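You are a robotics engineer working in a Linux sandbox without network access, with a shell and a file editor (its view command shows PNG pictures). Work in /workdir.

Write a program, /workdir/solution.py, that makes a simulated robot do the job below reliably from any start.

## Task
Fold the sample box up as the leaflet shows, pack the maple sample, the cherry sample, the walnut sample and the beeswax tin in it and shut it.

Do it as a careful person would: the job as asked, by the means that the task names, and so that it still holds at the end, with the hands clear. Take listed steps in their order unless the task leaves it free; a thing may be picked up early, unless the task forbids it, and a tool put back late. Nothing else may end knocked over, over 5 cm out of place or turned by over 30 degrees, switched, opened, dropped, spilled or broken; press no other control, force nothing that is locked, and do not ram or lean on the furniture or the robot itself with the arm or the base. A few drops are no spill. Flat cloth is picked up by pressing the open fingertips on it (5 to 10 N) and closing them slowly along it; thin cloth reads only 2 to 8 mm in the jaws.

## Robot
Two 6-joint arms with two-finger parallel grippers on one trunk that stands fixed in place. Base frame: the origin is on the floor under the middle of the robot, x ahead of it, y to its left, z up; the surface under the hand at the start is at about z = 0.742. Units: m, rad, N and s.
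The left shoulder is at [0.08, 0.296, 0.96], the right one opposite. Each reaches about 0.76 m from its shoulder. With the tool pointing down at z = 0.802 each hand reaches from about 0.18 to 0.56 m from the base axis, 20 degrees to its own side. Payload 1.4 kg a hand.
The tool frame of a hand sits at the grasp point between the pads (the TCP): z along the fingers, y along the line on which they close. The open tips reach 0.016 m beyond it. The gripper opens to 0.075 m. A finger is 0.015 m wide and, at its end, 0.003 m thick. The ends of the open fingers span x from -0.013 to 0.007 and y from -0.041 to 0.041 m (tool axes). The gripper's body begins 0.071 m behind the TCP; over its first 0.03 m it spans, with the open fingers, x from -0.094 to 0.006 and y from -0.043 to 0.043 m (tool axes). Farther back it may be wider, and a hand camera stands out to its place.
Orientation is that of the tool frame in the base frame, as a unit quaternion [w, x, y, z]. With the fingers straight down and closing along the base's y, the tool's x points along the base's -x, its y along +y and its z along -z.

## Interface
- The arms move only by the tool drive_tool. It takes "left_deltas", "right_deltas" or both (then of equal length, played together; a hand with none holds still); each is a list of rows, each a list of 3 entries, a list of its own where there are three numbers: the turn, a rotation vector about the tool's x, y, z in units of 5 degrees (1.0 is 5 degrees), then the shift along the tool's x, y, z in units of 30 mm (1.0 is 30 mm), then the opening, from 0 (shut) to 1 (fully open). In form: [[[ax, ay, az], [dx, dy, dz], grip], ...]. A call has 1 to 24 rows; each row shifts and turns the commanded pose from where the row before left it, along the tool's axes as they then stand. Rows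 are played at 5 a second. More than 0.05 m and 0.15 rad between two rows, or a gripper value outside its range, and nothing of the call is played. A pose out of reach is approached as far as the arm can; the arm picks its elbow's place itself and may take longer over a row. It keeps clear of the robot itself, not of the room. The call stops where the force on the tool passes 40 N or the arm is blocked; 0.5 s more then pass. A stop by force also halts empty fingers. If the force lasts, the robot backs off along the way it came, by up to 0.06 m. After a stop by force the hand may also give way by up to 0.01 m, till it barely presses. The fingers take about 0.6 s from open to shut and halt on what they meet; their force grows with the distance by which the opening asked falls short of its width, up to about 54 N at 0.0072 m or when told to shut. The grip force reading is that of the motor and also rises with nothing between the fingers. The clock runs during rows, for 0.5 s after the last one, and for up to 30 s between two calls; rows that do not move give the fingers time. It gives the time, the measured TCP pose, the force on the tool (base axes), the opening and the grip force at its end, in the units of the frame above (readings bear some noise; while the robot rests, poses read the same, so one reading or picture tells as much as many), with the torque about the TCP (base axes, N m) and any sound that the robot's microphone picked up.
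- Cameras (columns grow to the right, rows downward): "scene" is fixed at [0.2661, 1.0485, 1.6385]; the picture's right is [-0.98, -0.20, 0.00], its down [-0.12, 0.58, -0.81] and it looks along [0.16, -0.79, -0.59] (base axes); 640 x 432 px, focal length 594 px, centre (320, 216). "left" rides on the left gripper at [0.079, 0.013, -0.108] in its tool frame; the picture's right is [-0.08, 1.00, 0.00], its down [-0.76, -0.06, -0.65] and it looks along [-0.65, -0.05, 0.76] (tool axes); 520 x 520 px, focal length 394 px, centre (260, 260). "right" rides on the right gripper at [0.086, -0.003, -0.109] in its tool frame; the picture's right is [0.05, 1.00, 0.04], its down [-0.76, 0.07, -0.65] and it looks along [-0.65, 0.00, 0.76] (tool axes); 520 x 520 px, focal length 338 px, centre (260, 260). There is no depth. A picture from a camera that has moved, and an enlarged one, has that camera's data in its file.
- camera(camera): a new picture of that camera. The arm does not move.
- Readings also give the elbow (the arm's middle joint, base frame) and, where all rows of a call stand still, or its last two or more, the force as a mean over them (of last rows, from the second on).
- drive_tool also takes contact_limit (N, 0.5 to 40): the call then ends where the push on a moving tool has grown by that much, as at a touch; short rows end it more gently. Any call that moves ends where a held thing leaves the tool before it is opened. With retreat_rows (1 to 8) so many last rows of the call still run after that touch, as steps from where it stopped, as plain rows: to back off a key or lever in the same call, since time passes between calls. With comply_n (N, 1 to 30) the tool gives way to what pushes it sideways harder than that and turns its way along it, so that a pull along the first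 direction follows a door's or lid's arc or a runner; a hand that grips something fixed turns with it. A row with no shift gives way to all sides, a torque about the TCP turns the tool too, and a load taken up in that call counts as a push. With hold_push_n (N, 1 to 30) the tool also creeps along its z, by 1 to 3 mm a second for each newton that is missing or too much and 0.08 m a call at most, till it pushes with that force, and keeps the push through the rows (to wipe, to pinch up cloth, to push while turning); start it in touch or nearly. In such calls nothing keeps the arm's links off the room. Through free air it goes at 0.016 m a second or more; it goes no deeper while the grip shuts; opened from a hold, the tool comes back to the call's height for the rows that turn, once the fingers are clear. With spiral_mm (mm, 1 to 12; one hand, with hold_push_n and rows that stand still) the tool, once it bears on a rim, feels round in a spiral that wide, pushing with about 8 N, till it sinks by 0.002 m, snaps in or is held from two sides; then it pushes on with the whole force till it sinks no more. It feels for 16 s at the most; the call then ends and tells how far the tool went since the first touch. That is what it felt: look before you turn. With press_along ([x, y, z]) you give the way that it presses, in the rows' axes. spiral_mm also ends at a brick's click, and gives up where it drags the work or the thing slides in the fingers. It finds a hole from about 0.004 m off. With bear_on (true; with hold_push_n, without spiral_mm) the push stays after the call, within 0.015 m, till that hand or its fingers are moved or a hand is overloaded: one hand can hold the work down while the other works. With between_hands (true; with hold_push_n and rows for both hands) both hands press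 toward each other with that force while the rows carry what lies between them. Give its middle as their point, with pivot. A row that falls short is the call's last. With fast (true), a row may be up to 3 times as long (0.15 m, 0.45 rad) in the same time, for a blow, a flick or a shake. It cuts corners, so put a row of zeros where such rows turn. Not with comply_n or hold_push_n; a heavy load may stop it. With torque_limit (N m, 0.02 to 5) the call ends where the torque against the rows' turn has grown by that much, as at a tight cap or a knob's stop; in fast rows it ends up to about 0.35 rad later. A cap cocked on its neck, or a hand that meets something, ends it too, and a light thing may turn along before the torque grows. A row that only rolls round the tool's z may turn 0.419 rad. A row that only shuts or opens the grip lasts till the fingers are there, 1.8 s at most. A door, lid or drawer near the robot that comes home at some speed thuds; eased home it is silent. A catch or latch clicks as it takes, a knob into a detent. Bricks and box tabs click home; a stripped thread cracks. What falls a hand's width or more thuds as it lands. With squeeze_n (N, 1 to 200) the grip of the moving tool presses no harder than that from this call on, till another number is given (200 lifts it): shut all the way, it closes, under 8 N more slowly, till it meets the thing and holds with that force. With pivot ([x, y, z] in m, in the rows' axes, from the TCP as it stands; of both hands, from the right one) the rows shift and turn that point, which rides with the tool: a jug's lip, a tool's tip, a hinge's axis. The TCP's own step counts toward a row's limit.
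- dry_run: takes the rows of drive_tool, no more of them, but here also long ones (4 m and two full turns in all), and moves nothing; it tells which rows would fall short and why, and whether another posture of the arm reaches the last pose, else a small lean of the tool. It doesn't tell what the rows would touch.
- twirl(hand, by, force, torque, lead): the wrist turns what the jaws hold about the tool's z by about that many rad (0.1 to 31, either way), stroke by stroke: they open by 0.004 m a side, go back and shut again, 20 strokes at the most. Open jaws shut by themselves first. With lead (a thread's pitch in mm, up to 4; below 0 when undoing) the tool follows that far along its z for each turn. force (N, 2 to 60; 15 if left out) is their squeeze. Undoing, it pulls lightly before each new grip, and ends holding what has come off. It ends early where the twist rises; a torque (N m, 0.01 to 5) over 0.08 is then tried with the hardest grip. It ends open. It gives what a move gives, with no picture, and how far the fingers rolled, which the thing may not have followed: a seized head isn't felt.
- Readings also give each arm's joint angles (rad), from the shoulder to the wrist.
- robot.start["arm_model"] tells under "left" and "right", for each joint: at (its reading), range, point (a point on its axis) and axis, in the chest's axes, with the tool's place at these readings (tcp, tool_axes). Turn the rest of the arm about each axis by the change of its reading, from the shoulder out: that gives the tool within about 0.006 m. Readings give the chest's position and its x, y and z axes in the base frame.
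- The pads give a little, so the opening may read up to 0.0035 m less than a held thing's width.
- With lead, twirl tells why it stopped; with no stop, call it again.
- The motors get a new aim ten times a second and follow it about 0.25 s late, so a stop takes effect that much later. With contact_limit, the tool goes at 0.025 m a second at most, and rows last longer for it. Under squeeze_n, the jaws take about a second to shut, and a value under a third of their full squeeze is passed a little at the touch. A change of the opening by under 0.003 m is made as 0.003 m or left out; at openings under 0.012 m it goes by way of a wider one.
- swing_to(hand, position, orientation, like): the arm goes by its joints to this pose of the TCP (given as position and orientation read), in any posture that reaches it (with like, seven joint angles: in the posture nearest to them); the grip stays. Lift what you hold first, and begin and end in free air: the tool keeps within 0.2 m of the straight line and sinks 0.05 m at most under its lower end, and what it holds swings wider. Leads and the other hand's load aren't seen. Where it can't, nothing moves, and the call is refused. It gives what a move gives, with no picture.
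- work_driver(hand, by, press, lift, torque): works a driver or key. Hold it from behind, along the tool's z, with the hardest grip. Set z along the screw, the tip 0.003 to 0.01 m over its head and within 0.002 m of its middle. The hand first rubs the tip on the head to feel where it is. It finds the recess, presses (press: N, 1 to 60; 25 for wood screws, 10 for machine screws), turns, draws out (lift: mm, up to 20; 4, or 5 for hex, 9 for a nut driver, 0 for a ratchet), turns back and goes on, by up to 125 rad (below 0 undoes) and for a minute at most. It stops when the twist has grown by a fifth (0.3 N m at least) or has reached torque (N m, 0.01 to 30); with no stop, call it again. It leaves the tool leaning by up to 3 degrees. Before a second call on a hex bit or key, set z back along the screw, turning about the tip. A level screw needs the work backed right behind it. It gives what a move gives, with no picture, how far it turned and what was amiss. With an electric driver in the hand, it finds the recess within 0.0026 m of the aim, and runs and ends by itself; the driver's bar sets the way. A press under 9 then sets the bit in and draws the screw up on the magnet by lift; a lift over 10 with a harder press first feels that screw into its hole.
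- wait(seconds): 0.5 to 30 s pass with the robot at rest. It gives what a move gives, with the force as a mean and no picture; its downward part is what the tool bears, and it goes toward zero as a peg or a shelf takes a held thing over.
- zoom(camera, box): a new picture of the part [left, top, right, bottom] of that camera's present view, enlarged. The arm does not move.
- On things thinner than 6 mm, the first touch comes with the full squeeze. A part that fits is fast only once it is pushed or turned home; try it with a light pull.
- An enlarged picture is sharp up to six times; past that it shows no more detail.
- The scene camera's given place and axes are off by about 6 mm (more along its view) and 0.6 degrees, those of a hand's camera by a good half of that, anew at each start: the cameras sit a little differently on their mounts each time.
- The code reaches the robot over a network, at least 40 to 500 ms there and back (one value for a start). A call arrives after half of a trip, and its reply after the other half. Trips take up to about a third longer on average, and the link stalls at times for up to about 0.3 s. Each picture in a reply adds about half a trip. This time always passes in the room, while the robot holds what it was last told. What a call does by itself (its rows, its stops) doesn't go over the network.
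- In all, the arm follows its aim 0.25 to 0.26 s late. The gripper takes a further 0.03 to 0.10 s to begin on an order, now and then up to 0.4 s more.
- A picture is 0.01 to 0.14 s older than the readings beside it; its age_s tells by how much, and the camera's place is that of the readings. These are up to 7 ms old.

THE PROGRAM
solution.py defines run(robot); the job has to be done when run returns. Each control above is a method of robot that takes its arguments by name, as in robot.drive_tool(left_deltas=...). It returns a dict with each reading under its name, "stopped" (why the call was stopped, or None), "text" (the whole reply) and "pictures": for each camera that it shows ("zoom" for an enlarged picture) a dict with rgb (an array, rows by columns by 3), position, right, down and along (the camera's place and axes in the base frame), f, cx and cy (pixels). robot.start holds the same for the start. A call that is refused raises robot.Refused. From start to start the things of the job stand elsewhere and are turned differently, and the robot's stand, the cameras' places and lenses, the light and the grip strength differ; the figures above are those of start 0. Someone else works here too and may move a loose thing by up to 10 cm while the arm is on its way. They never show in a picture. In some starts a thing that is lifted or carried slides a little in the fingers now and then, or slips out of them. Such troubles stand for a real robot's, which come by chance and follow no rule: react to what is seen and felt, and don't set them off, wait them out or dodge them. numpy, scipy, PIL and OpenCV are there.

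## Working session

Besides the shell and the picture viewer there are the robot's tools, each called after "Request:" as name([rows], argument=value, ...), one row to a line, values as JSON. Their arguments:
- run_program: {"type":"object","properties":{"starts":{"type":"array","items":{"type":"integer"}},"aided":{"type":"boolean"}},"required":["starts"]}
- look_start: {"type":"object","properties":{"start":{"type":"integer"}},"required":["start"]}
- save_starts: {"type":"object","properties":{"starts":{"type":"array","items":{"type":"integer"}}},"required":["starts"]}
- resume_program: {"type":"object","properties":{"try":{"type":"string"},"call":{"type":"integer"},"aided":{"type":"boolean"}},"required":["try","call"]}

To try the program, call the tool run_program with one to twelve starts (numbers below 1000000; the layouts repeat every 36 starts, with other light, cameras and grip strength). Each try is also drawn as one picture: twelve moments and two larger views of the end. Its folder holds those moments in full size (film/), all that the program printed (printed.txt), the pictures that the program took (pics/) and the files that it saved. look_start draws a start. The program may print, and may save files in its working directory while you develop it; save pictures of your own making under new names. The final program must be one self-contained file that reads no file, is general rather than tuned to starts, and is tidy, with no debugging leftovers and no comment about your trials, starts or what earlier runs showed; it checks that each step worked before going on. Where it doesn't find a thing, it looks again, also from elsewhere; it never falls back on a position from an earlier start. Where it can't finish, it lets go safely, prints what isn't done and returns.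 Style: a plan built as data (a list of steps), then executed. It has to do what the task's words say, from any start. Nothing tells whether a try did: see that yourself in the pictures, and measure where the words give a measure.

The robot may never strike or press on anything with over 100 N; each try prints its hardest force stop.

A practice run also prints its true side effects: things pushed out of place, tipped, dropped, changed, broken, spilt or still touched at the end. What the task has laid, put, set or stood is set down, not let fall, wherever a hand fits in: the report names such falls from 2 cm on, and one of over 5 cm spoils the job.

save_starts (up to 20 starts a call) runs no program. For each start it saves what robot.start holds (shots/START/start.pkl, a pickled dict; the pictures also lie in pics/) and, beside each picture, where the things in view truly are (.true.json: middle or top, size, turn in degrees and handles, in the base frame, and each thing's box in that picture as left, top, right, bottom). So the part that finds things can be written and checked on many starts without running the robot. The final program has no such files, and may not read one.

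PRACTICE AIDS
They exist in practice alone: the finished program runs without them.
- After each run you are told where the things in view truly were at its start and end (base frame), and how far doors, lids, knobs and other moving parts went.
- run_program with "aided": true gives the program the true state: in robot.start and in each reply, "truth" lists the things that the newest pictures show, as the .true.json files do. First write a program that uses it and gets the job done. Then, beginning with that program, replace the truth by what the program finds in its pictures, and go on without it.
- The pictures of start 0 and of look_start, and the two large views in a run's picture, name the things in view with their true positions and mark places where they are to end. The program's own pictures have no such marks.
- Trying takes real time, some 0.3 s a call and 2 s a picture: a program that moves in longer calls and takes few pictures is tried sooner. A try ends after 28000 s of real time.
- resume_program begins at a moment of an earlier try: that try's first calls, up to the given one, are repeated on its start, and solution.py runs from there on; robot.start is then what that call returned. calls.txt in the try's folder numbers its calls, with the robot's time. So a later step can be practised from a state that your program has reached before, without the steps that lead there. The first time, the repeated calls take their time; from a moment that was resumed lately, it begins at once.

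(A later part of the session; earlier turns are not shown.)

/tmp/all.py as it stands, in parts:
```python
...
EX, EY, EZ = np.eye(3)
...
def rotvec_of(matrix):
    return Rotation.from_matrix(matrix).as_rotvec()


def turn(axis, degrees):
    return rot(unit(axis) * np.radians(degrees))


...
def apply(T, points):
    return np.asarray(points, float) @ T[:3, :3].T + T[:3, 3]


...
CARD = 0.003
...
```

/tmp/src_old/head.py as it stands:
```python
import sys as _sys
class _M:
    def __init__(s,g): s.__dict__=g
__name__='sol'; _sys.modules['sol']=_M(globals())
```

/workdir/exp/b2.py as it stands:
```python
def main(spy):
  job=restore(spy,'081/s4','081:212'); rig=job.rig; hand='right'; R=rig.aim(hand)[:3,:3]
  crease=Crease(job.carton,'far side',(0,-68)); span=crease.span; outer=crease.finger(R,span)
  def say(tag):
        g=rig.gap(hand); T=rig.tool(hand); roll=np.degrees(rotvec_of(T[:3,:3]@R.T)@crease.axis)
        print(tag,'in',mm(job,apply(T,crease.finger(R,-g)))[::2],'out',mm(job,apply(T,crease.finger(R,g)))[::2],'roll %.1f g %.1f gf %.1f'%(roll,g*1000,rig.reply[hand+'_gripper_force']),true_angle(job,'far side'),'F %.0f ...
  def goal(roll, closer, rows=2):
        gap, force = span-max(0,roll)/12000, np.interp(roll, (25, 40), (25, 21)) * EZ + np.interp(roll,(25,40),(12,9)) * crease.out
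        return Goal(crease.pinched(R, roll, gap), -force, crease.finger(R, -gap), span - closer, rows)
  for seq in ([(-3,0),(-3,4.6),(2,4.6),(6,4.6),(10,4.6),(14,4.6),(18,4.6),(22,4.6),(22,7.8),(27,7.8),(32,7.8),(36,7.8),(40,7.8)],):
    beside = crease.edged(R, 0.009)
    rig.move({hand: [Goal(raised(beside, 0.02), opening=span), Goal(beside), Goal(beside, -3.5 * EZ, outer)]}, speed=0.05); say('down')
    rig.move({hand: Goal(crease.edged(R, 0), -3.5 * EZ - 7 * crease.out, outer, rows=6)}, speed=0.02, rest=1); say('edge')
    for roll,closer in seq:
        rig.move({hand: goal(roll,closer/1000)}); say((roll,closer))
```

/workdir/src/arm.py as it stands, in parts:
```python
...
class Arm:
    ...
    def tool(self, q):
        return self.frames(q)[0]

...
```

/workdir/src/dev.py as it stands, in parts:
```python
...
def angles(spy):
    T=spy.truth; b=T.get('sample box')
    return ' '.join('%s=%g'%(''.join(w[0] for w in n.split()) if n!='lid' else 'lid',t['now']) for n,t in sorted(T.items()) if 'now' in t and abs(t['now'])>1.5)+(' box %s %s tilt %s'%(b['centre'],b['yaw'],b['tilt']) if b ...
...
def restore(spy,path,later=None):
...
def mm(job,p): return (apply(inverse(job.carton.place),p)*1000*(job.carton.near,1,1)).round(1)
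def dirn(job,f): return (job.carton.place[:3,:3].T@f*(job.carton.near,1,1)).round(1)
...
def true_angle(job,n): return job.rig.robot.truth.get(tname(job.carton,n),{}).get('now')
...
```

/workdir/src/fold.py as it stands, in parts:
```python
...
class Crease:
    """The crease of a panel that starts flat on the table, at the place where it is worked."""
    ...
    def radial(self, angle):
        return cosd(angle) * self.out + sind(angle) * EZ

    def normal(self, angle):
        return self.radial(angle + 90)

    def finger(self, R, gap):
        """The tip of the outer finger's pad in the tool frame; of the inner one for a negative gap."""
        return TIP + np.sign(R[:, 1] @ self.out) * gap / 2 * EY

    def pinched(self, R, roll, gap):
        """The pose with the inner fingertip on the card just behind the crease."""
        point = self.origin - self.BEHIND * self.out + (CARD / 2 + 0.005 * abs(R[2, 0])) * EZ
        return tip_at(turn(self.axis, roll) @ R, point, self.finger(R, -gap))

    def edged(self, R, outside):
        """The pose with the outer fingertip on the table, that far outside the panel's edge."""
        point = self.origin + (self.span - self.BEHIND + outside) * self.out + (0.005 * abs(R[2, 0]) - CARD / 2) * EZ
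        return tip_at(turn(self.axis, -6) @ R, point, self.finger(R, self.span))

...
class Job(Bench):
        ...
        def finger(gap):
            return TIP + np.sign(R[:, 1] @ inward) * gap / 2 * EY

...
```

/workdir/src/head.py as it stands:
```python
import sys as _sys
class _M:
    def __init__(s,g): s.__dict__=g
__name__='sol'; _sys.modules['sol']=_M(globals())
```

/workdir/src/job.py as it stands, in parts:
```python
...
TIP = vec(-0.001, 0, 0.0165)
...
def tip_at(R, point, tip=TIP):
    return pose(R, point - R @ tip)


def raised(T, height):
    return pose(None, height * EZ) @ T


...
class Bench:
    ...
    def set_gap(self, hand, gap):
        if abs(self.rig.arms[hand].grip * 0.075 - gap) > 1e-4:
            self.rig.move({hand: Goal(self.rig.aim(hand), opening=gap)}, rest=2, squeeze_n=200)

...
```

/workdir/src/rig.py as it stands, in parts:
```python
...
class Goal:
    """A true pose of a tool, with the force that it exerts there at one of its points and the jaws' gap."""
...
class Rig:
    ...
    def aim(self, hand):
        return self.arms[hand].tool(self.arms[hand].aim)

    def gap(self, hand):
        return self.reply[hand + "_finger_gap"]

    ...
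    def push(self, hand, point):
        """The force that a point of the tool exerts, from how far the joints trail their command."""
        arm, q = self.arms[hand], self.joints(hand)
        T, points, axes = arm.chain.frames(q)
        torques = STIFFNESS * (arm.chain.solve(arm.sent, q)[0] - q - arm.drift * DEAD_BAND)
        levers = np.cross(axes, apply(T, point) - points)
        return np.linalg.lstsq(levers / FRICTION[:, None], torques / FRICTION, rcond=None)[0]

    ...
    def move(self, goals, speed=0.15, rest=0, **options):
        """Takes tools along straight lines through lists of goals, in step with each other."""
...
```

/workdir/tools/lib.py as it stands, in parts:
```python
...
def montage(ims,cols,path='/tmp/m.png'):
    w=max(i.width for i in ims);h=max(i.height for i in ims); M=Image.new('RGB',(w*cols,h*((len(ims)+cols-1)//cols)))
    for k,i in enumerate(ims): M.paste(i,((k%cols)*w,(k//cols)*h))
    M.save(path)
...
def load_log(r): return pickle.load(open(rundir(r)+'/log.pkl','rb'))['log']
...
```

```bash
cd /workdir && ./out 100 170 | grep -v "p: "
```

```text
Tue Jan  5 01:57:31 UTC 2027
/workdir/runs/086_start39
down in [-93.8   5.5] out [-156.1   -1. ] roll -6.0 g 62.6 gf 0.0 0.0 F 9
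edge in [-84.5   6.8] out [-147.5    0.3] roll -5.9 g 63.4 gf 2.9 0.0 F 11
(-3, 0) in [-81.1  -0.9] out [-144.1   -4.1] roll -2.9 g 63.1 gf 2.1 0.0 F 25
(-3, 4.6) in [-84.9   1.1] out [-144.6   -1.9] roll -2.8 g 59.8 gf 7.9 0.3 F 27
(2, 4.6) in [-83.6  -0.6] out [-143.1    1.3] roll 1.8 g 59.5 gf 5.6 5.6 F 30
(6, 4.6) in [-82.8  -1.1] out [-141.8    4.5] roll 5.5 g 59.3 gf 5.2 9.7 F 29
(10, 4.6) in [-82.4  -1.8] out [-140.6    7.9] roll 9.5 g 59.0 gf 3.6 14.7 F 26
   [220] stopped in row 2 (right hand): the arm was blocked (hand on something outside); the commanded pose is now the measured one
Traceback (most recent call last):
  File "solution.py", line 2164, in run
    try: main(spy)
         ~~~~^^^^^
  File "solution.py", line 2218, in main
    rig.move({hand: goal(roll,closer/1000)}); say((roll,closer))
    ~~~~~~~~^^^^^^^^^^^^^^^^^^^^^^^^^^^^^^^^
  File "solution.py", line 597, in move
    self.play({hand: path[1:] + [path[-1]] * rest for hand, path in paths.items()}, **options)
    ~~~~~~~~~^^^^^^^^^^^^^^^^^^^^^^^^^^^^^^^^^^^^^^^^^^^^^^^^^^^^^^^^^^^^^^^^^^^^^^^^^^^^^^^^^
  File "solution.py", line 541, in play
    raise Halt("an arm was stopped on its way")
sol.Halt: an arm was stopped on its way
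```

```bash
cd /workdir && python3 - <<'E'
s=open('exp/b2.py').read()
s=s.replace("(25, 21)) * EZ + np.interp(roll,(25,40),(12,9))","(24, 20)) * EZ + np.interp(roll,(25,40),(6,6))")
i=s.index("for seq in"); j=s.index("\n",i)
s=s[:i]+"for seq in ([(-3,0),(-3,3.5),(2,3.5),(6,3.5),(6,6.7),(8,6.7),(10,6.7),(12,6.7),(14,6.7),(16,6.7),(18,6.7),(22,6.7)],):"+s[j:]
s=s.replace("say((roll,closer))","say((roll,closer)); spy.zoom(camera=hand,box=[140,180,400,225])")
open('exp/b2.py','w').write(s)
E
./mk b2
```

```text
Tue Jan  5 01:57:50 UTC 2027
```

Request:
resume_program(try="081_start39", call=212, aided=true)

```text
start 39: the program ran to its end; ended at 571 s after 26 calls; force stops 0; side effects: sample box is still touched; picture: runs/087_start39/film.png
truly, at the start (base frame, m): sample box middle [0.487, -0.193, 0.746], turned 19.0 degrees; maple sample middle [0.481, 0.333, 0.754], turned 123.0 degrees; sample box inside top [0.486, -0.191, 0.748], turned 19.0 degrees; cherry sample middle [0.578, 0.221, 0.754], turned -177.0 degrees; walnut sample middle [0.741, 0.145, 0.754], turned -32.0 degrees; beeswax tin middle [0.567, -0.548, 0.755], turned 15.0 degrees; sample box left side middle [0.371, -0.233, 0.746], turned to 0.0 degrees (shut 90.0, open 0.0); sample box left front ear middle [0.406, -0.335, 0.746], turned to -0.0 degrees (shut 90.0, open 0.0); sample box left back ear middle [0.336, -0.132, 0.746], turned to 0.0 degrees (shut 90.0, open 0.0); sample box front wall middle [0.522, -0.295, 0.746], turned to -0.0 degrees (shut 90.0, open 0.0); sample box back wall middle [0.452, -0.092, 0.746], turned to -0.0 degrees (shut 90.0, open 0.0); sample box wall top middle [0.531, -0.322, 0.746], turned to -0.0 degrees (shut 90.0, open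 0.0); sample box left lid wing middle [0.312, -0.029, 0.746], turned to 0.0 degrees (shut 90.0, open 0.0); sample box inner wall middle [0.54, -0.349, 0.746], turned to -0.0 degrees (shut 90.0, open 0.0); sample box lid middle [0.418, 0.005, 0.746], turned to 0.0 degrees (shut 90.0, open 0.0); sample box right side middle [0.602, -0.153, 0.746], turned to 0.0 degrees (shut 90.0, open 0.0)
truly, at the end (base frame, m): sample box middle [0.412, -0.071, 0.746], turned 3.0 degrees; maple sample middle [0.336, 0.431, 0.754], turned -180.0 degrees; sample box inside top [0.412, -0.069, 0.748], turned 3.0 degrees; cherry sample middle [0.346, 0.501, 0.754], turned 180.0 degrees; walnut sample middle [0.474, 0.433, 0.754], turned 1.0 degrees; beeswax tin middle [0.322, -0.375, 0.755], turned 16.0 degrees; sample box right front ear middle [0.54, -0.171, 0.746], turned to 0.0 degrees (shut 90.0, open 0.0); sample box back wall middle [0.406, 0.036, 0.746], turned to 0.0 degrees (shut 90.0, open 0.0); sample box right side middle [0.534, -0.064, 0.746], turned to 0.1 degrees (shut 90.0, open 0.0); sample box left back ear middle [0.299, 0.027, 0.771], turned to -18.7 degrees (shut 90.0, open 0.0); sample box left side middle [0.314, -0.077, 0.772], turned to 86.2 degrees (shut 90.0, open 0.0); sample box front wall middle [0.419, -0.178, 0.746], turned to 0.0 degrees (shut 90.0, open 0.0); sample box wall top middle [0.42, -0.207, 0.746], turned to -0.0 degrees (shut 90.0, open 0.0); sample box inner wall middle [0.422, -0.235, 0.746], turned to -0.0 degrees (shut 90.0, open 0.0); sample box lid middle [0.399, 0.138, 0.746], turned to -0.0 degrees (shut 90.0, open 0.0); sample box right back ear middle [0.527, 0.043, 0.746], turned to 0.0 degrees (shut 90.0, open 0.0)
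truly, parts that move: sample box left side turns from 90 (shut) to 0 (open) degrees: 0 at the start, 0 to 86.2 on the way, 86.2 at the end; sample box left front ear turns from 90 (shut) to 0 (open) degrees: -0 at the start, -0 to -0 on the way, -0 at the end; sample box left back ear turns from 90 (shut) to 0 (open) degrees: 0 at the start, -18.7 to 0 on the way, -18.7 at the end; sample box front wall turns from 90 (shut) to 0 (open) degrees: -0 at the start, -0 to -0 on the way, 0 at the end; sample box back wall turns from 90 (shut) to 0 (open) degrees: -0 at the start, -0 to -0 on the way, 0 at the end; sample box wall top turns from 90 (shut) to 0 (open) degrees: -0 at the start, -0 to -0 on the way, -0 at the end; sample box left lid wing turns from 90 (shut) to 0 (open) degrees: 0 at the start, 0 to 0 on the way, 0 at the end; sample box inner wall turns from 90 (shut) to 0 (open) degrees: -0 at the start, -0 to -0 on the way, -0 at the end
.4 gf 0.0 0.1 F 28
(22, 6.7) in [-67.3  -2.3] out [-119.7   14.8] roll 18.0 g 55.2 gf 0.1 0.1 F 27
```

```bash
cd /workdir && ./out 100 170 | grep -v "p: "; python3 - <<'E'
exec(open('/workdir/tools/lib.py').read())
L=[e for e in load_log('last') if e['kind']=='pic']
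print(L[0]['pic']['rgb'].shape)
montage([Image.fromarray(e['pic']['rgb']).resize((1040,180),Image.LANCZOS) for e in [L[k] for k in (0,1,3,4,6)]],1)
E
```

```text
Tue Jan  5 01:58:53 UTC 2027
/workdir/runs/087_start39
down in [-93.2   5.7] out [-155.5   -1.1] roll -6.2 g 62.6 gf 0.0 0.0 F 12
edge in [-84.6   6.9] out [-147.7    0.4] roll -5.8 g 63.4 gf 3.1 0.0 F 15
(-3, 0) in [-84.1   1.4] out [-146.6   -1.1] roll -2.3 g 62.6 gf 0.0 0.0 F 24
(-3, 3.5) in [-86.7   1.2] out [-146.2   -1.4] roll -2.5 g 59.5 gf 2.5 0.0 F 23
(2, 3.5) in [-86.1   1.5] out [-145.6    3.9] roll 2.3 g 59.5 gf 2.9 5.3 F 25
(6, 3.5) in [-85.7   1.7] out [-144.9    7.9] roll 6.0 g 59.5 gf 2.2 9.9 F 26
(6, 6.7) in [-88.6   1.8] out [-144.8    8.4] roll 6.7 g 56.6 gf 1.8 10.3 F 23
(8, 6.7) in [-88.7   2.1] out [-144.7   10.7] roll 8.8 g 56.6 gf 1.0 12.5 F 26
(10, 6.7) in [-88.5   2. ] out [-144.1   12.1] roll 10.4 g 56.6 gf 1.0 14.1 F 25
(12, 6.7) in [-69.7   1.2] out [-124.8    9.3] roll 8.4 g 55.7 gf 0.2 0.1 F 26
(14, 6.7) in [-68.9   0.8] out [-123.7   10.5] roll 10.1 g 55.7 gf 0.0 0.1 F 26
(16, 6.7) in [-68.4  -0.3] out [-122.6   11.1] roll 11.8 g 55.4 gf 0.1 0.1 F 25
(18, 6.7) in [-68.2  -0.5] out [-122.   13.] roll 14.1 g 55.4 gf 0.0 0.1 F 28
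(22, 6.7) in [-67.3  -2.3] out [-119.7   14.8] roll 18.0 g 55.2 gf 0.1 0.1 F 27
(520, 520, 3)
```

View /tmp/m.png

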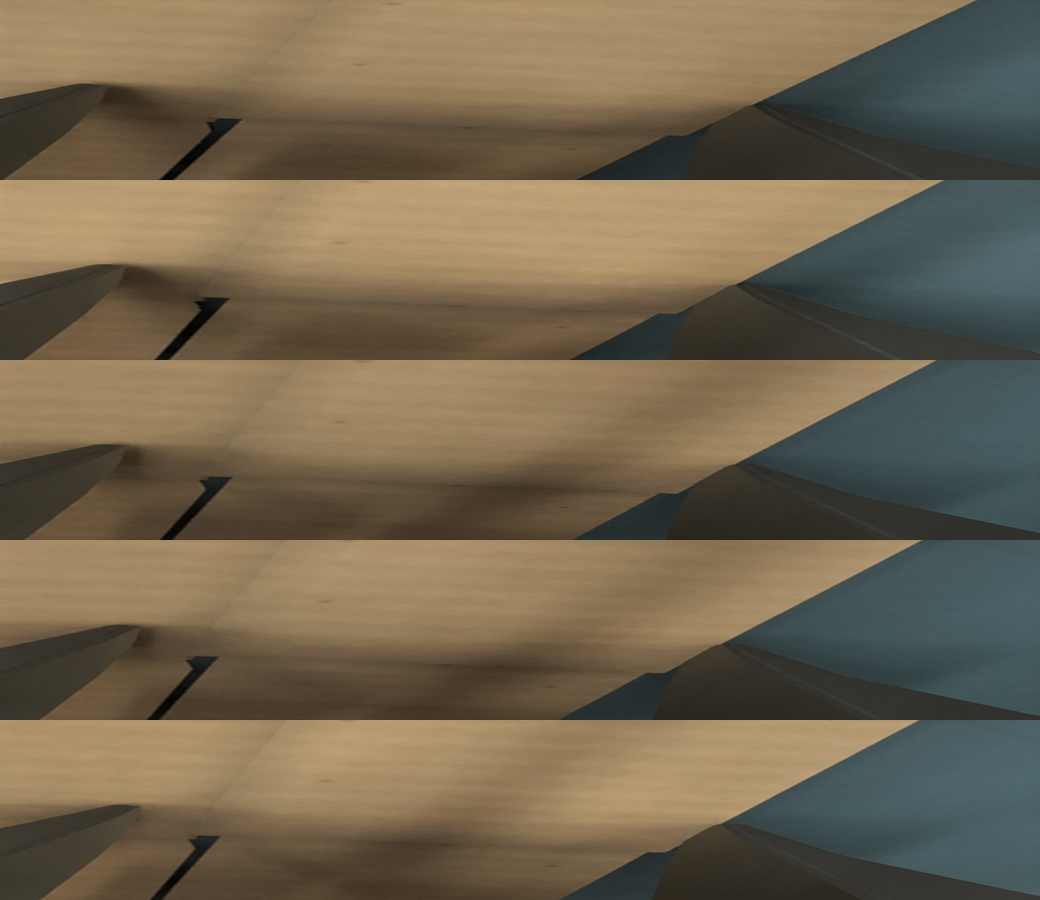

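```bash
cd /workdir && cat > exp/b3.py <<'E'


def main(spy):
  job=restore(spy,'081/s4','081:212'); rig=job.rig; hand='right'; R=rig.aim(hand)[:3,:3]
  crease=Crease(job.carton,'far side',(0,-68)); span=crease.span; outer=crease.finger(R,span)
  def say(tag):
        g=rig.gap(hand); T=rig.tool(hand); roll=np.degrees(rotvec_of(T[:3,:3]@R.T)@crease.axis); p=apply(T,crease.finger(R,g)); a=true_angle(job,'far side')
        print(tag,'out',mm(job,p),'rel %.1f %.1f'%(1000*(p-crease.origin)@crease.radial(a),1000*(p-crease.origin)@crease.normal(a)),'roll %.1f g %.1f gf %.1f'%(roll,g*1000,rig.reply[hand+'_gripper_force']),a,'push',dirn(job,rig.push(hand,outer)),angles(spy)[-38:-7])
  def goal(a):
        p=crease.origin+crease.length*crease.radial(a)-(CARD/2)*crease.normal(a)+0.005*abs(R[2,0])*EZ
        return Goal(tip_at(turn(crease.axis,-6)@R,p,outer), -np.interp(a,(18,40),(6,3))*crease.radial(a)+3.3*min(1,a/15)*crease.normal(a), outer, rows=2)
  beside = crease.edged(R, 0.009)
  rig.move({hand: [Goal(raised(beside, 0.02), opening=span), Goal(beside), Goal(beside, -3.5 * EZ, outer)]}, speed=0.05); say('down')
  rig.move({hand: Goal(crease.edged(R, 0), -3.5 * EZ - 7 * crease.out, outer, rows=6)}, speed=0.02, rest=1); say('edge')
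  for a in (0,4,8,11,13,15,17,19,22,26,32,40):
        rig.move({hand: goal(a)},speed=0.02); say(a)
E
./mk b3
```

```text
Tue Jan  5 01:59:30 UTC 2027
```

Request:
resume_program(try="081_start39", call=212, aided=true)

```text
start 39: the program ran to its end; ended at 558 s after 8 calls; force stops 1, the hardest at 43 N; side effects: sample box is still touched; picture: runs/088_start39/film.png
truly, at the start (base frame, m): sample box middle [0.487, -0.193, 0.746], turned 19.0 degrees; maple sample middle [0.481, 0.333, 0.754], turned 123.0 degrees; sample box inside top [0.486, -0.191, 0.748], turned 19.0 degrees; cherry sample middle [0.578, 0.221, 0.754], turned -177.0 degrees; walnut sample middle [0.741, 0.145, 0.754], turned -32.0 degrees; beeswax tin middle [0.567, -0.548, 0.755], turned 15.0 degrees; sample box left side middle [0.371, -0.233, 0.746], turned to 0.0 degrees (shut 90.0, open 0.0); sample box left front ear middle [0.406, -0.335, 0.746], turned to -0.0 degrees (shut 90.0, open 0.0); sample box left back ear middle [0.336, -0.132, 0.746], turned to 0.0 degrees (shut 90.0, open 0.0); sample box front wall middle [0.522, -0.295, 0.746], turned to -0.0 degrees (shut 90.0, open 0.0); sample box back wall middle [0.452, -0.092, 0.746], turned to -0.0 degrees (shut 90.0, open 0.0); sample box wall top middle [0.531, -0.322, 0.746], turned to -0.0 degrees (shut 90.0, open 0.0); sample box left lid wing middle [0.312, -0.029, 0.746], turned to 0.0 degrees (shut 90.0, open 0.0); sample box inner wall middle [0.54, -0.349, 0.746], turned to -0.0 degrees (shut 90.0, open 0.0); sample box lid middle [0.418, 0.005, 0.746], turned to 0.0 degrees (shut 90.0, open 0.0); sample box right side middle [0.602, -0.153, 0.746], turned to 0.0 degrees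 (shut 90.0, open 0.0)
truly, at the end (base frame, m): sample box middle [0.41, -0.072, 0.746], turned 3.0 degrees; maple sample middle [0.336, 0.431, 0.754], turned -180.0 degrees; sample box inside top [0.41, -0.07, 0.748], turned 3.0 degrees; cherry sample middle [0.346, 0.501, 0.754], turned 180.0 degrees; walnut sample middle [0.474, 0.433, 0.754], turned 1.0 degrees; beeswax tin middle [0.322, -0.375, 0.755], turned 16.0 degrees; sample box right front ear middle [0.537, -0.173, 0.747], turned to 0.0 degrees (shut 90.0, open 0.0); sample box back wall middle [0.405, 0.035, 0.746], turned to 0.0 degrees (shut 90.0, open 0.0); sample box right side middle [0.532, -0.065, 0.747], turned to 0.6 degrees (shut 90.0, open 0.0); sample box left side middle [0.312, -0.077, 0.772], turned to 86.1 degrees (shut 90.0, open 0.0); sample box left back ear middle [0.297, 0.028, 0.771], turned to -18.7 degrees (shut 90.0, open 0.0); sample box front wall middle [0.415, -0.179, 0.746], turned to 0.0 degrees (shut 90.0, open 0.0); sample box wall top middle [0.417, -0.208, 0.746], turned to -0.0 degrees (shut 90.0, open 0.0); sample box inner wall middle [0.418, -0.236, 0.746], turned to -0.0 degrees (shut 90.0, open 0.0); sample box lid middle [0.399, 0.137, 0.746], turned to -0.0 degrees (shut 90.0, open 0.0); sample box right back ear middle [0.526, 0.041, 0.747], turned to 0.0 degrees (shut 90.0, open 0.0)
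truly, parts that move: sample box left side turns from 90 (shut) to 0 (open) degrees: 0 at the start, 0 to 86.2 on the way, 86.1 at the end; sample box left front ear turns from 90 (shut) to 0 (open) degrees: -0 at the start, -0 to -0 on the way, -0 at the end; sample box left back ear turns from 90 (shut) to 0 (open) degrees: 0 at the start, -18.7 to 0 on the way, -18.7 at the end; sample box front wall turns from 90 (shut) to 0 (open) degrees: -0 at the start, -0 to -0 on the way, 0 at the end; sample box back wall turns from 90 (shut) to 0 (open) degrees: -0 at the start, -0 to -0 on the way, 0 at the end; sample box wall top turns from 90 (shut) to 0 (open) degrees: -0 at the start, -0 to -0 on the way, -0 at the end; sample box left lid wing turns from 90 (shut) to 0 (open) degrees: 0 at the start, 0 to 0 on the way, 0 at the end; sample box inner wall turns from 90 (shut) to 0 (open) degrees: -0 at the start, -0 to -0 on the way, -0 at the end
1, in play
    raise Halt("an arm was stopped on its way")
sol.Halt: an arm was stopped on its way
```

```bash
cd /workdir && ./out 100 170 | grep -v "p: "
```

```text
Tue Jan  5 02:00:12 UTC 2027
/workdir/runs/088_start39
down out [-156.1  -66.9   -0.6] rel 59.6 -0.6 roll -5.8 g 62.6 gf 0.0 0.0 push [ 0.3 -0.2 -3.1]  box [0.413, -0.071, 0.746] 4.0
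edge out [-147.5  -65.8    0.1] rel 51.0 0.1 roll -5.9 g 63.4 gf 2.8 -0.0 push [ 7.  -0.3 -3.3]  box [0.413, -0.071, 0.746] 4.0
0 out [-147.   -65.6    0.4] rel 50.5 0.4 roll -5.9 g 63.4 gf 3.0 0.0 push [ 6.1 -0.4  0.1]  box [0.413, -0.071, 0.746] 4.0
4 out [-146.3  -65.8    0.5] rel 49.8 0.2 roll -5.9 g 63.1 gf 2.8 0.3 push [ 6.6 -0.9  1.6]  box [0.412, -0.071, 0.746] 4.0
   [219] stopped in row 4 (left hand): the force on the tool passed its limit at 43 N (the readings are from after the stop); the commanded pose is now the measured one
Traceback (most recent call last):
  File "solution.py", line 2164, in run
    try: main(spy)
         ~~~~^^^^^
  File "solution.py", line 2217, in main
    rig.move({hand: goal(a)},speed=0.02); say(a)
    ~~~~~~~~^^^^^^^^^^^^^^^^^^^^^^^^^^^^
  File "solution.py", line 597, in move
    self.play({hand: path[1:] + [path[-1]] * rest for hand, path in paths.items()}, **options)
    ~~~~~~~~~^^^^^^^^^^^^^^^^^^^^^^^^^^^^^^^^^^^^^^^^^^^^^^^^^^^^^^^^^^^^^^^^^^^^^^^^^^^^^^^^^
  File "solution.py", line 540, in play
    self.resume(before)
    ~~~~~~~~~~~^^^^^^^^
  File "solution.py", line 555, in resume
    self.play(presses)
    ~~~~~~~~~^^^^^^^^^
  File "solution.py", line 541, in play
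    raise Halt("an arm was stopped on its way")
sol.Halt: an arm was stopped on its way
```

```bash
cd /workdir && cat > exp/b3.py <<'E'


def main(spy):
  job=restore(spy,'081/s4','081:212'); rig=job.rig; hand='right'; R=rig.aim(hand)[:3,:3]
  for behind,N,P,sq,hold in ((0.022,14,1,7.9,0),(0.012,14,1,7.9,0),(0.004,14,1,7.9,0)):
    Crease.BEHIND=behind
    crease=Crease(job.carton,'far side',(0,-62)); span=crease.span; outer=crease.finger(R,span)
    def say(tag):
        g=rig.gap(hand); T=rig.tool(hand); roll=np.degrees(rotvec_of(T[:3,:3]@R.T)@crease.axis)
        print(tag,'in',mm(job,apply(T,crease.finger(R,-g)))[::2],'out',mm(job,apply(T,crease.finger(R,g))),'roll %.1f g %.1f gf %.1f'%(roll,g*1000,rig.reply[hand+'_gripper_force']),true_angle(job,'far side'))
    def goal(roll, opening=None, rows=2):
        gap, force = span-max(0,roll)/12000, N * EZ + P * crease.out
        return Goal(crease.pinched(R, roll, gap), -force, crease.finger(R, -gap), opening, rows)
    rig.move({'left':Goal(rig.aim('left'),-20*EZ,TIP)})
    beside = crease.edged(R, 0.007)
    rig.move({hand: [Goal(raised(beside, 0.02), opening=span), Goal(beside), Goal(beside, -2.5 * EZ, outer)]}, speed=0.05,squeeze_n=200)
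    rig.move({hand: Goal(crease.edged(R, 0), -2.5 * EZ - 5 * crease.out, outer, rows=6)}, speed=0.02, rest=1); say('edge')
    rig.move({hand: goal(-3)}); say('press')
    rig.move({'left':Goal(rig.aim('left'),-hold*EZ,TIP)})
    rig.move({hand: goal(-3,0,1)},rest=2,squeeze_n=sq); say('sq')
    try:
      for roll in (2,6,9,12,15,18,22,26,30):
        rig.move({hand: goal(roll)}); say(roll)
        if true_angle(job,'far side')<2: break
    except Halt: pass
    job.set_gap(hand,0.075)
    rig.move({hand: [Goal(raised(rig.aim(hand), 0.003)), Goal(raised(crease.pinched(R, 0, span), 0.03), rows=3)]})
    if true_angle(job,'far side')>5: break
E
./mk b3
```

```text
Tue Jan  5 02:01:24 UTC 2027
```

Request:
resume_program(try="081_start39", call=212, aided=true)

```text
start 39: the program ran to its end; ended at 623 s after 34 calls; force stops 0; side effects: the hand isn't clear of sample box; picture: runs/089_start39/film.png
truly, at the start (base frame, m): sample box middle [0.487, -0.193, 0.746], turned 19.0 degrees; maple sample middle [0.481, 0.333, 0.754], turned 123.0 degrees; sample box inside top [0.486, -0.191, 0.748], turned 19.0 degrees; cherry sample middle [0.578, 0.221, 0.754], turned -177.0 degrees; walnut sample middle [0.741, 0.145, 0.754], turned -32.0 degrees; beeswax tin middle [0.567, -0.548, 0.755], turned 15.0 degrees; sample box left side middle [0.371, -0.233, 0.746], turned to 0.0 degrees (shut 90.0, open 0.0); sample box left front ear middle [0.406, -0.335, 0.746], turned to -0.0 degrees (shut 90.0, open 0.0); sample box left back ear middle [0.336, -0.132, 0.746], turned to 0.0 degrees (shut 90.0, open 0.0); sample box front wall middle [0.522, -0.295, 0.746], turned to -0.0 degrees (shut 90.0, open 0.0); sample box back wall middle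 [0.452, -0.092, 0.746], turned to -0.0 degrees (shut 90.0, open 0.0); sample box wall top middle [0.531, -0.322, 0.746], turned to -0.0 degrees (shut 90.0, open 0.0); sample box left lid wing middle [0.312, -0.029, 0.746], turned to 0.0 degrees (shut 90.0, open 0.0); sample box inner wall middle [0.54, -0.349, 0.746], turned to -0.0 degrees (shut 90.0, open 0.0); sample box lid middle [0.418, 0.005, 0.746], turned to 0.0 degrees (shut 90.0, open 0.0); sample box right side middle [0.602, -0.153, 0.746], turned to 0.0 degrees (shut 90.0, open 0.0)
truly, at the end (base frame, m): sample box middle [0.403, -0.07, 0.746], turned 2.0 degrees; maple sample middle [0.336, 0.431, 0.754], turned -180.0 degrees; sample box inside top [0.403, -0.069, 0.748], turned 2.0 degrees; cherry sample middle [0.346, 0.501, 0.754], turned 180.0 degrees; walnut sample middle [0.474, 0.433, 0.754], turned 1.0 degrees; beeswax tin middle [0.322, -0.375, 0.755], turned 16.0 degrees; sample box back wall middle [0.399, 0.037, 0.746], turned to -0.0 degrees (shut 90.0, open 0.0); sample box right front ear middle [0.528, -0.174, 0.746], turned to 0.2 degrees (shut 90.0, open 0.0); sample box right side middle [0.525, -0.066, 0.746], turned to 0.0 degrees (shut 90.0, open 0.0); sample box left side middle [0.304, -0.074, 0.772], turned to 85.8 degrees (shut 90.0, open 0.0); sample box left back ear middle [0.292, 0.031, 0.771], turned to -18.7 degrees (shut 90.0, open 0.0); sample box front wall middle [0.406, -0.178, 0.746], turned to 0.0 degrees (shut 90.0, open 0.0); sample box lid middle [0.396, 0.139, 0.746], turned to 0.0 degrees (shut 90.0, open 0.0); sample box wall top middle [0.407, -0.206, 0.746], turned to -0.0 degrees (shut 90.0, open 0.0); sample box right back ear middle [0.521, 0.04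, 0.746], turned to 0.0 degrees (shut 90.0, open 0.0); sample box inner wall middle [0.408, -0.235, 0.746], turned to -0.0 degrees (shut 90.0, open 0.0)
truly, parts that move: sample box left side turns from 90 (shut) to 0 (open) degrees: 0 at the start, 0 to 86.2 on the way, 85.8 at the end; sample box left front ear turns from 90 (shut) to 0 (open) degrees: -0 at the start, -0 to -0 on the way, -0 at the end; sample box left back ear turns from 90 (shut) to 0 (open) degrees: 0 at the start, -18.7 to 0 on the way, -18.7 at the end; sample box front wall turns from 90 (shut) to 0 (open) degrees: -0 at the start, -0 to -0 on the way, 0 at the end; sample box back wall turns from 90 (shut) to 0 (open) degrees: -0 at the start, -0 to -0 on the way, -0 at the end; sample box wall top turns from 90 (shut) to 0 (open) degrees: -0 at the start, -0 to -0 on the way, -0 at the end; sample box left lid wing turns from 90 (shut) to 0 (open) degrees: 0 at the start, 0 to 0 on the way, 0 at the end; sample box inner wall turns from 90 (shut) to 0 (open) degrees: -0 at the start, -0 to -0 on the way, -0 at the end
12.0 g 48.2 gf 4.9 13.9
15 in [-96.8   2.2] out [-123.5  -65.     8.5] roll 13.3 g 27.4 gf 0.0 0.0
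```

```bash
cd /workdir && ./out 100 170 | grep -v "p: "
```

```text
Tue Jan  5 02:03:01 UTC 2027
/workdir/runs/089_start39
edge in [-74.7   7.5] out [-147.3  -62.5   -0.1] roll -6.0 g 73.0 gf 2.5 0.0
press in [-77.3   2.1] out [-149.8  -63.8   -0.3] roll -1.9 g 72.5 gf 0.0 0.0
sq in [-81.2   2.2] out [-148.6  -64.1    0.1] roll -1.8 g 67.4 gf 7.0 0.3
2 in [-81.2   2.6] out [-148.3  -63.9    6.1] roll 2.9 g 67.2 gf 6.5 6.5
6 in [-87.3   2.3] out [-112.4  -66.2    4.1] roll 4.0 g 25.2 gf 0.1 0.0
edge in [-81.6   7.5] out [-144.3  -60.8    0.2] roll -6.6 g 63.1 gf 1.3 0.0
press in [-84.3   2.8] out [-146.6  -62.6   -0.3] roll -2.8 g 62.4 gf 0.1 0.0
sq in [-89.6   2.3] out [-145.4  -63.1    0.2] roll -2.2 g 55.9 gf 7.7 -0.0
2 in [-89.8   2.6] out [-145.4  -63.5    5. ] roll 2.5 g 55.7 gf 6.9 5.2
6 in [-90.    2.6] out [-145.3  -64.2    8.7] roll 6.3 g 55.7 gf 6.2 9.4
9 in [-92.5   2.7] out [-125.1  -64.7    7.2] roll 7.9 g 32.9 gf 0.2 0.0
edge in [-88.8   6.9] out [-143.7  -61.1    0.5] roll -6.7 g 55.2 gf 1.4 0.0
press in [-91.2   2.9] out [-145.8  -62.9   -0.1] roll -3.1 g 54.7 gf 0.1 0.0
sq in [-95.8   2.4] out [-144.2  -63.7    0. ] roll -2.8 g 48.5 gf 5.9 -0.0
2 in [-95.8   2.6] out [-144.2  -63.6    4.5] roll 2.2 g 48.5 gf 6.1 4.7
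6 in [-95.7   2.8] out [-143.9  -64.8    7.9] roll 6.0 g 48.5 gf 5.9 8.4
9 in [-95.1   2.8] out [-142.7  -64.7   10.3] roll 8.9 g 48.2 gf 6.2 11.4
12 in [-95.3   3.1] out [-142.4  -65.    13.1] roll 12.0 g 48.2 gf 4.9 13.9
15 in [-96.8   2.2] out [-123.5  -65.     8.5] roll 13.3 g 27.4 gf 0.0 0.0
```

```bash
cd /workdir; wc -l src/*.py; ls runs | tail -8
```

```text
    85 src/arm.py
   217 src/carton.py
    81 src/dev.py
    60 src/dev0.py
   344 src/fold.py
     4 src/head.py
   155 src/items.py
   233 src/job.py
    88 src/job0.py
   141 src/kin.py
   166 src/pack.py
    33 src/plan.py
   269 src/rig.py
   205 src/see.py
   110 src/space.py
   158 src/survey.py
  2349 total
082_start39
083_start39
084_start39
085_start39
086_start39
087_start39
088_start39
089_start39
```

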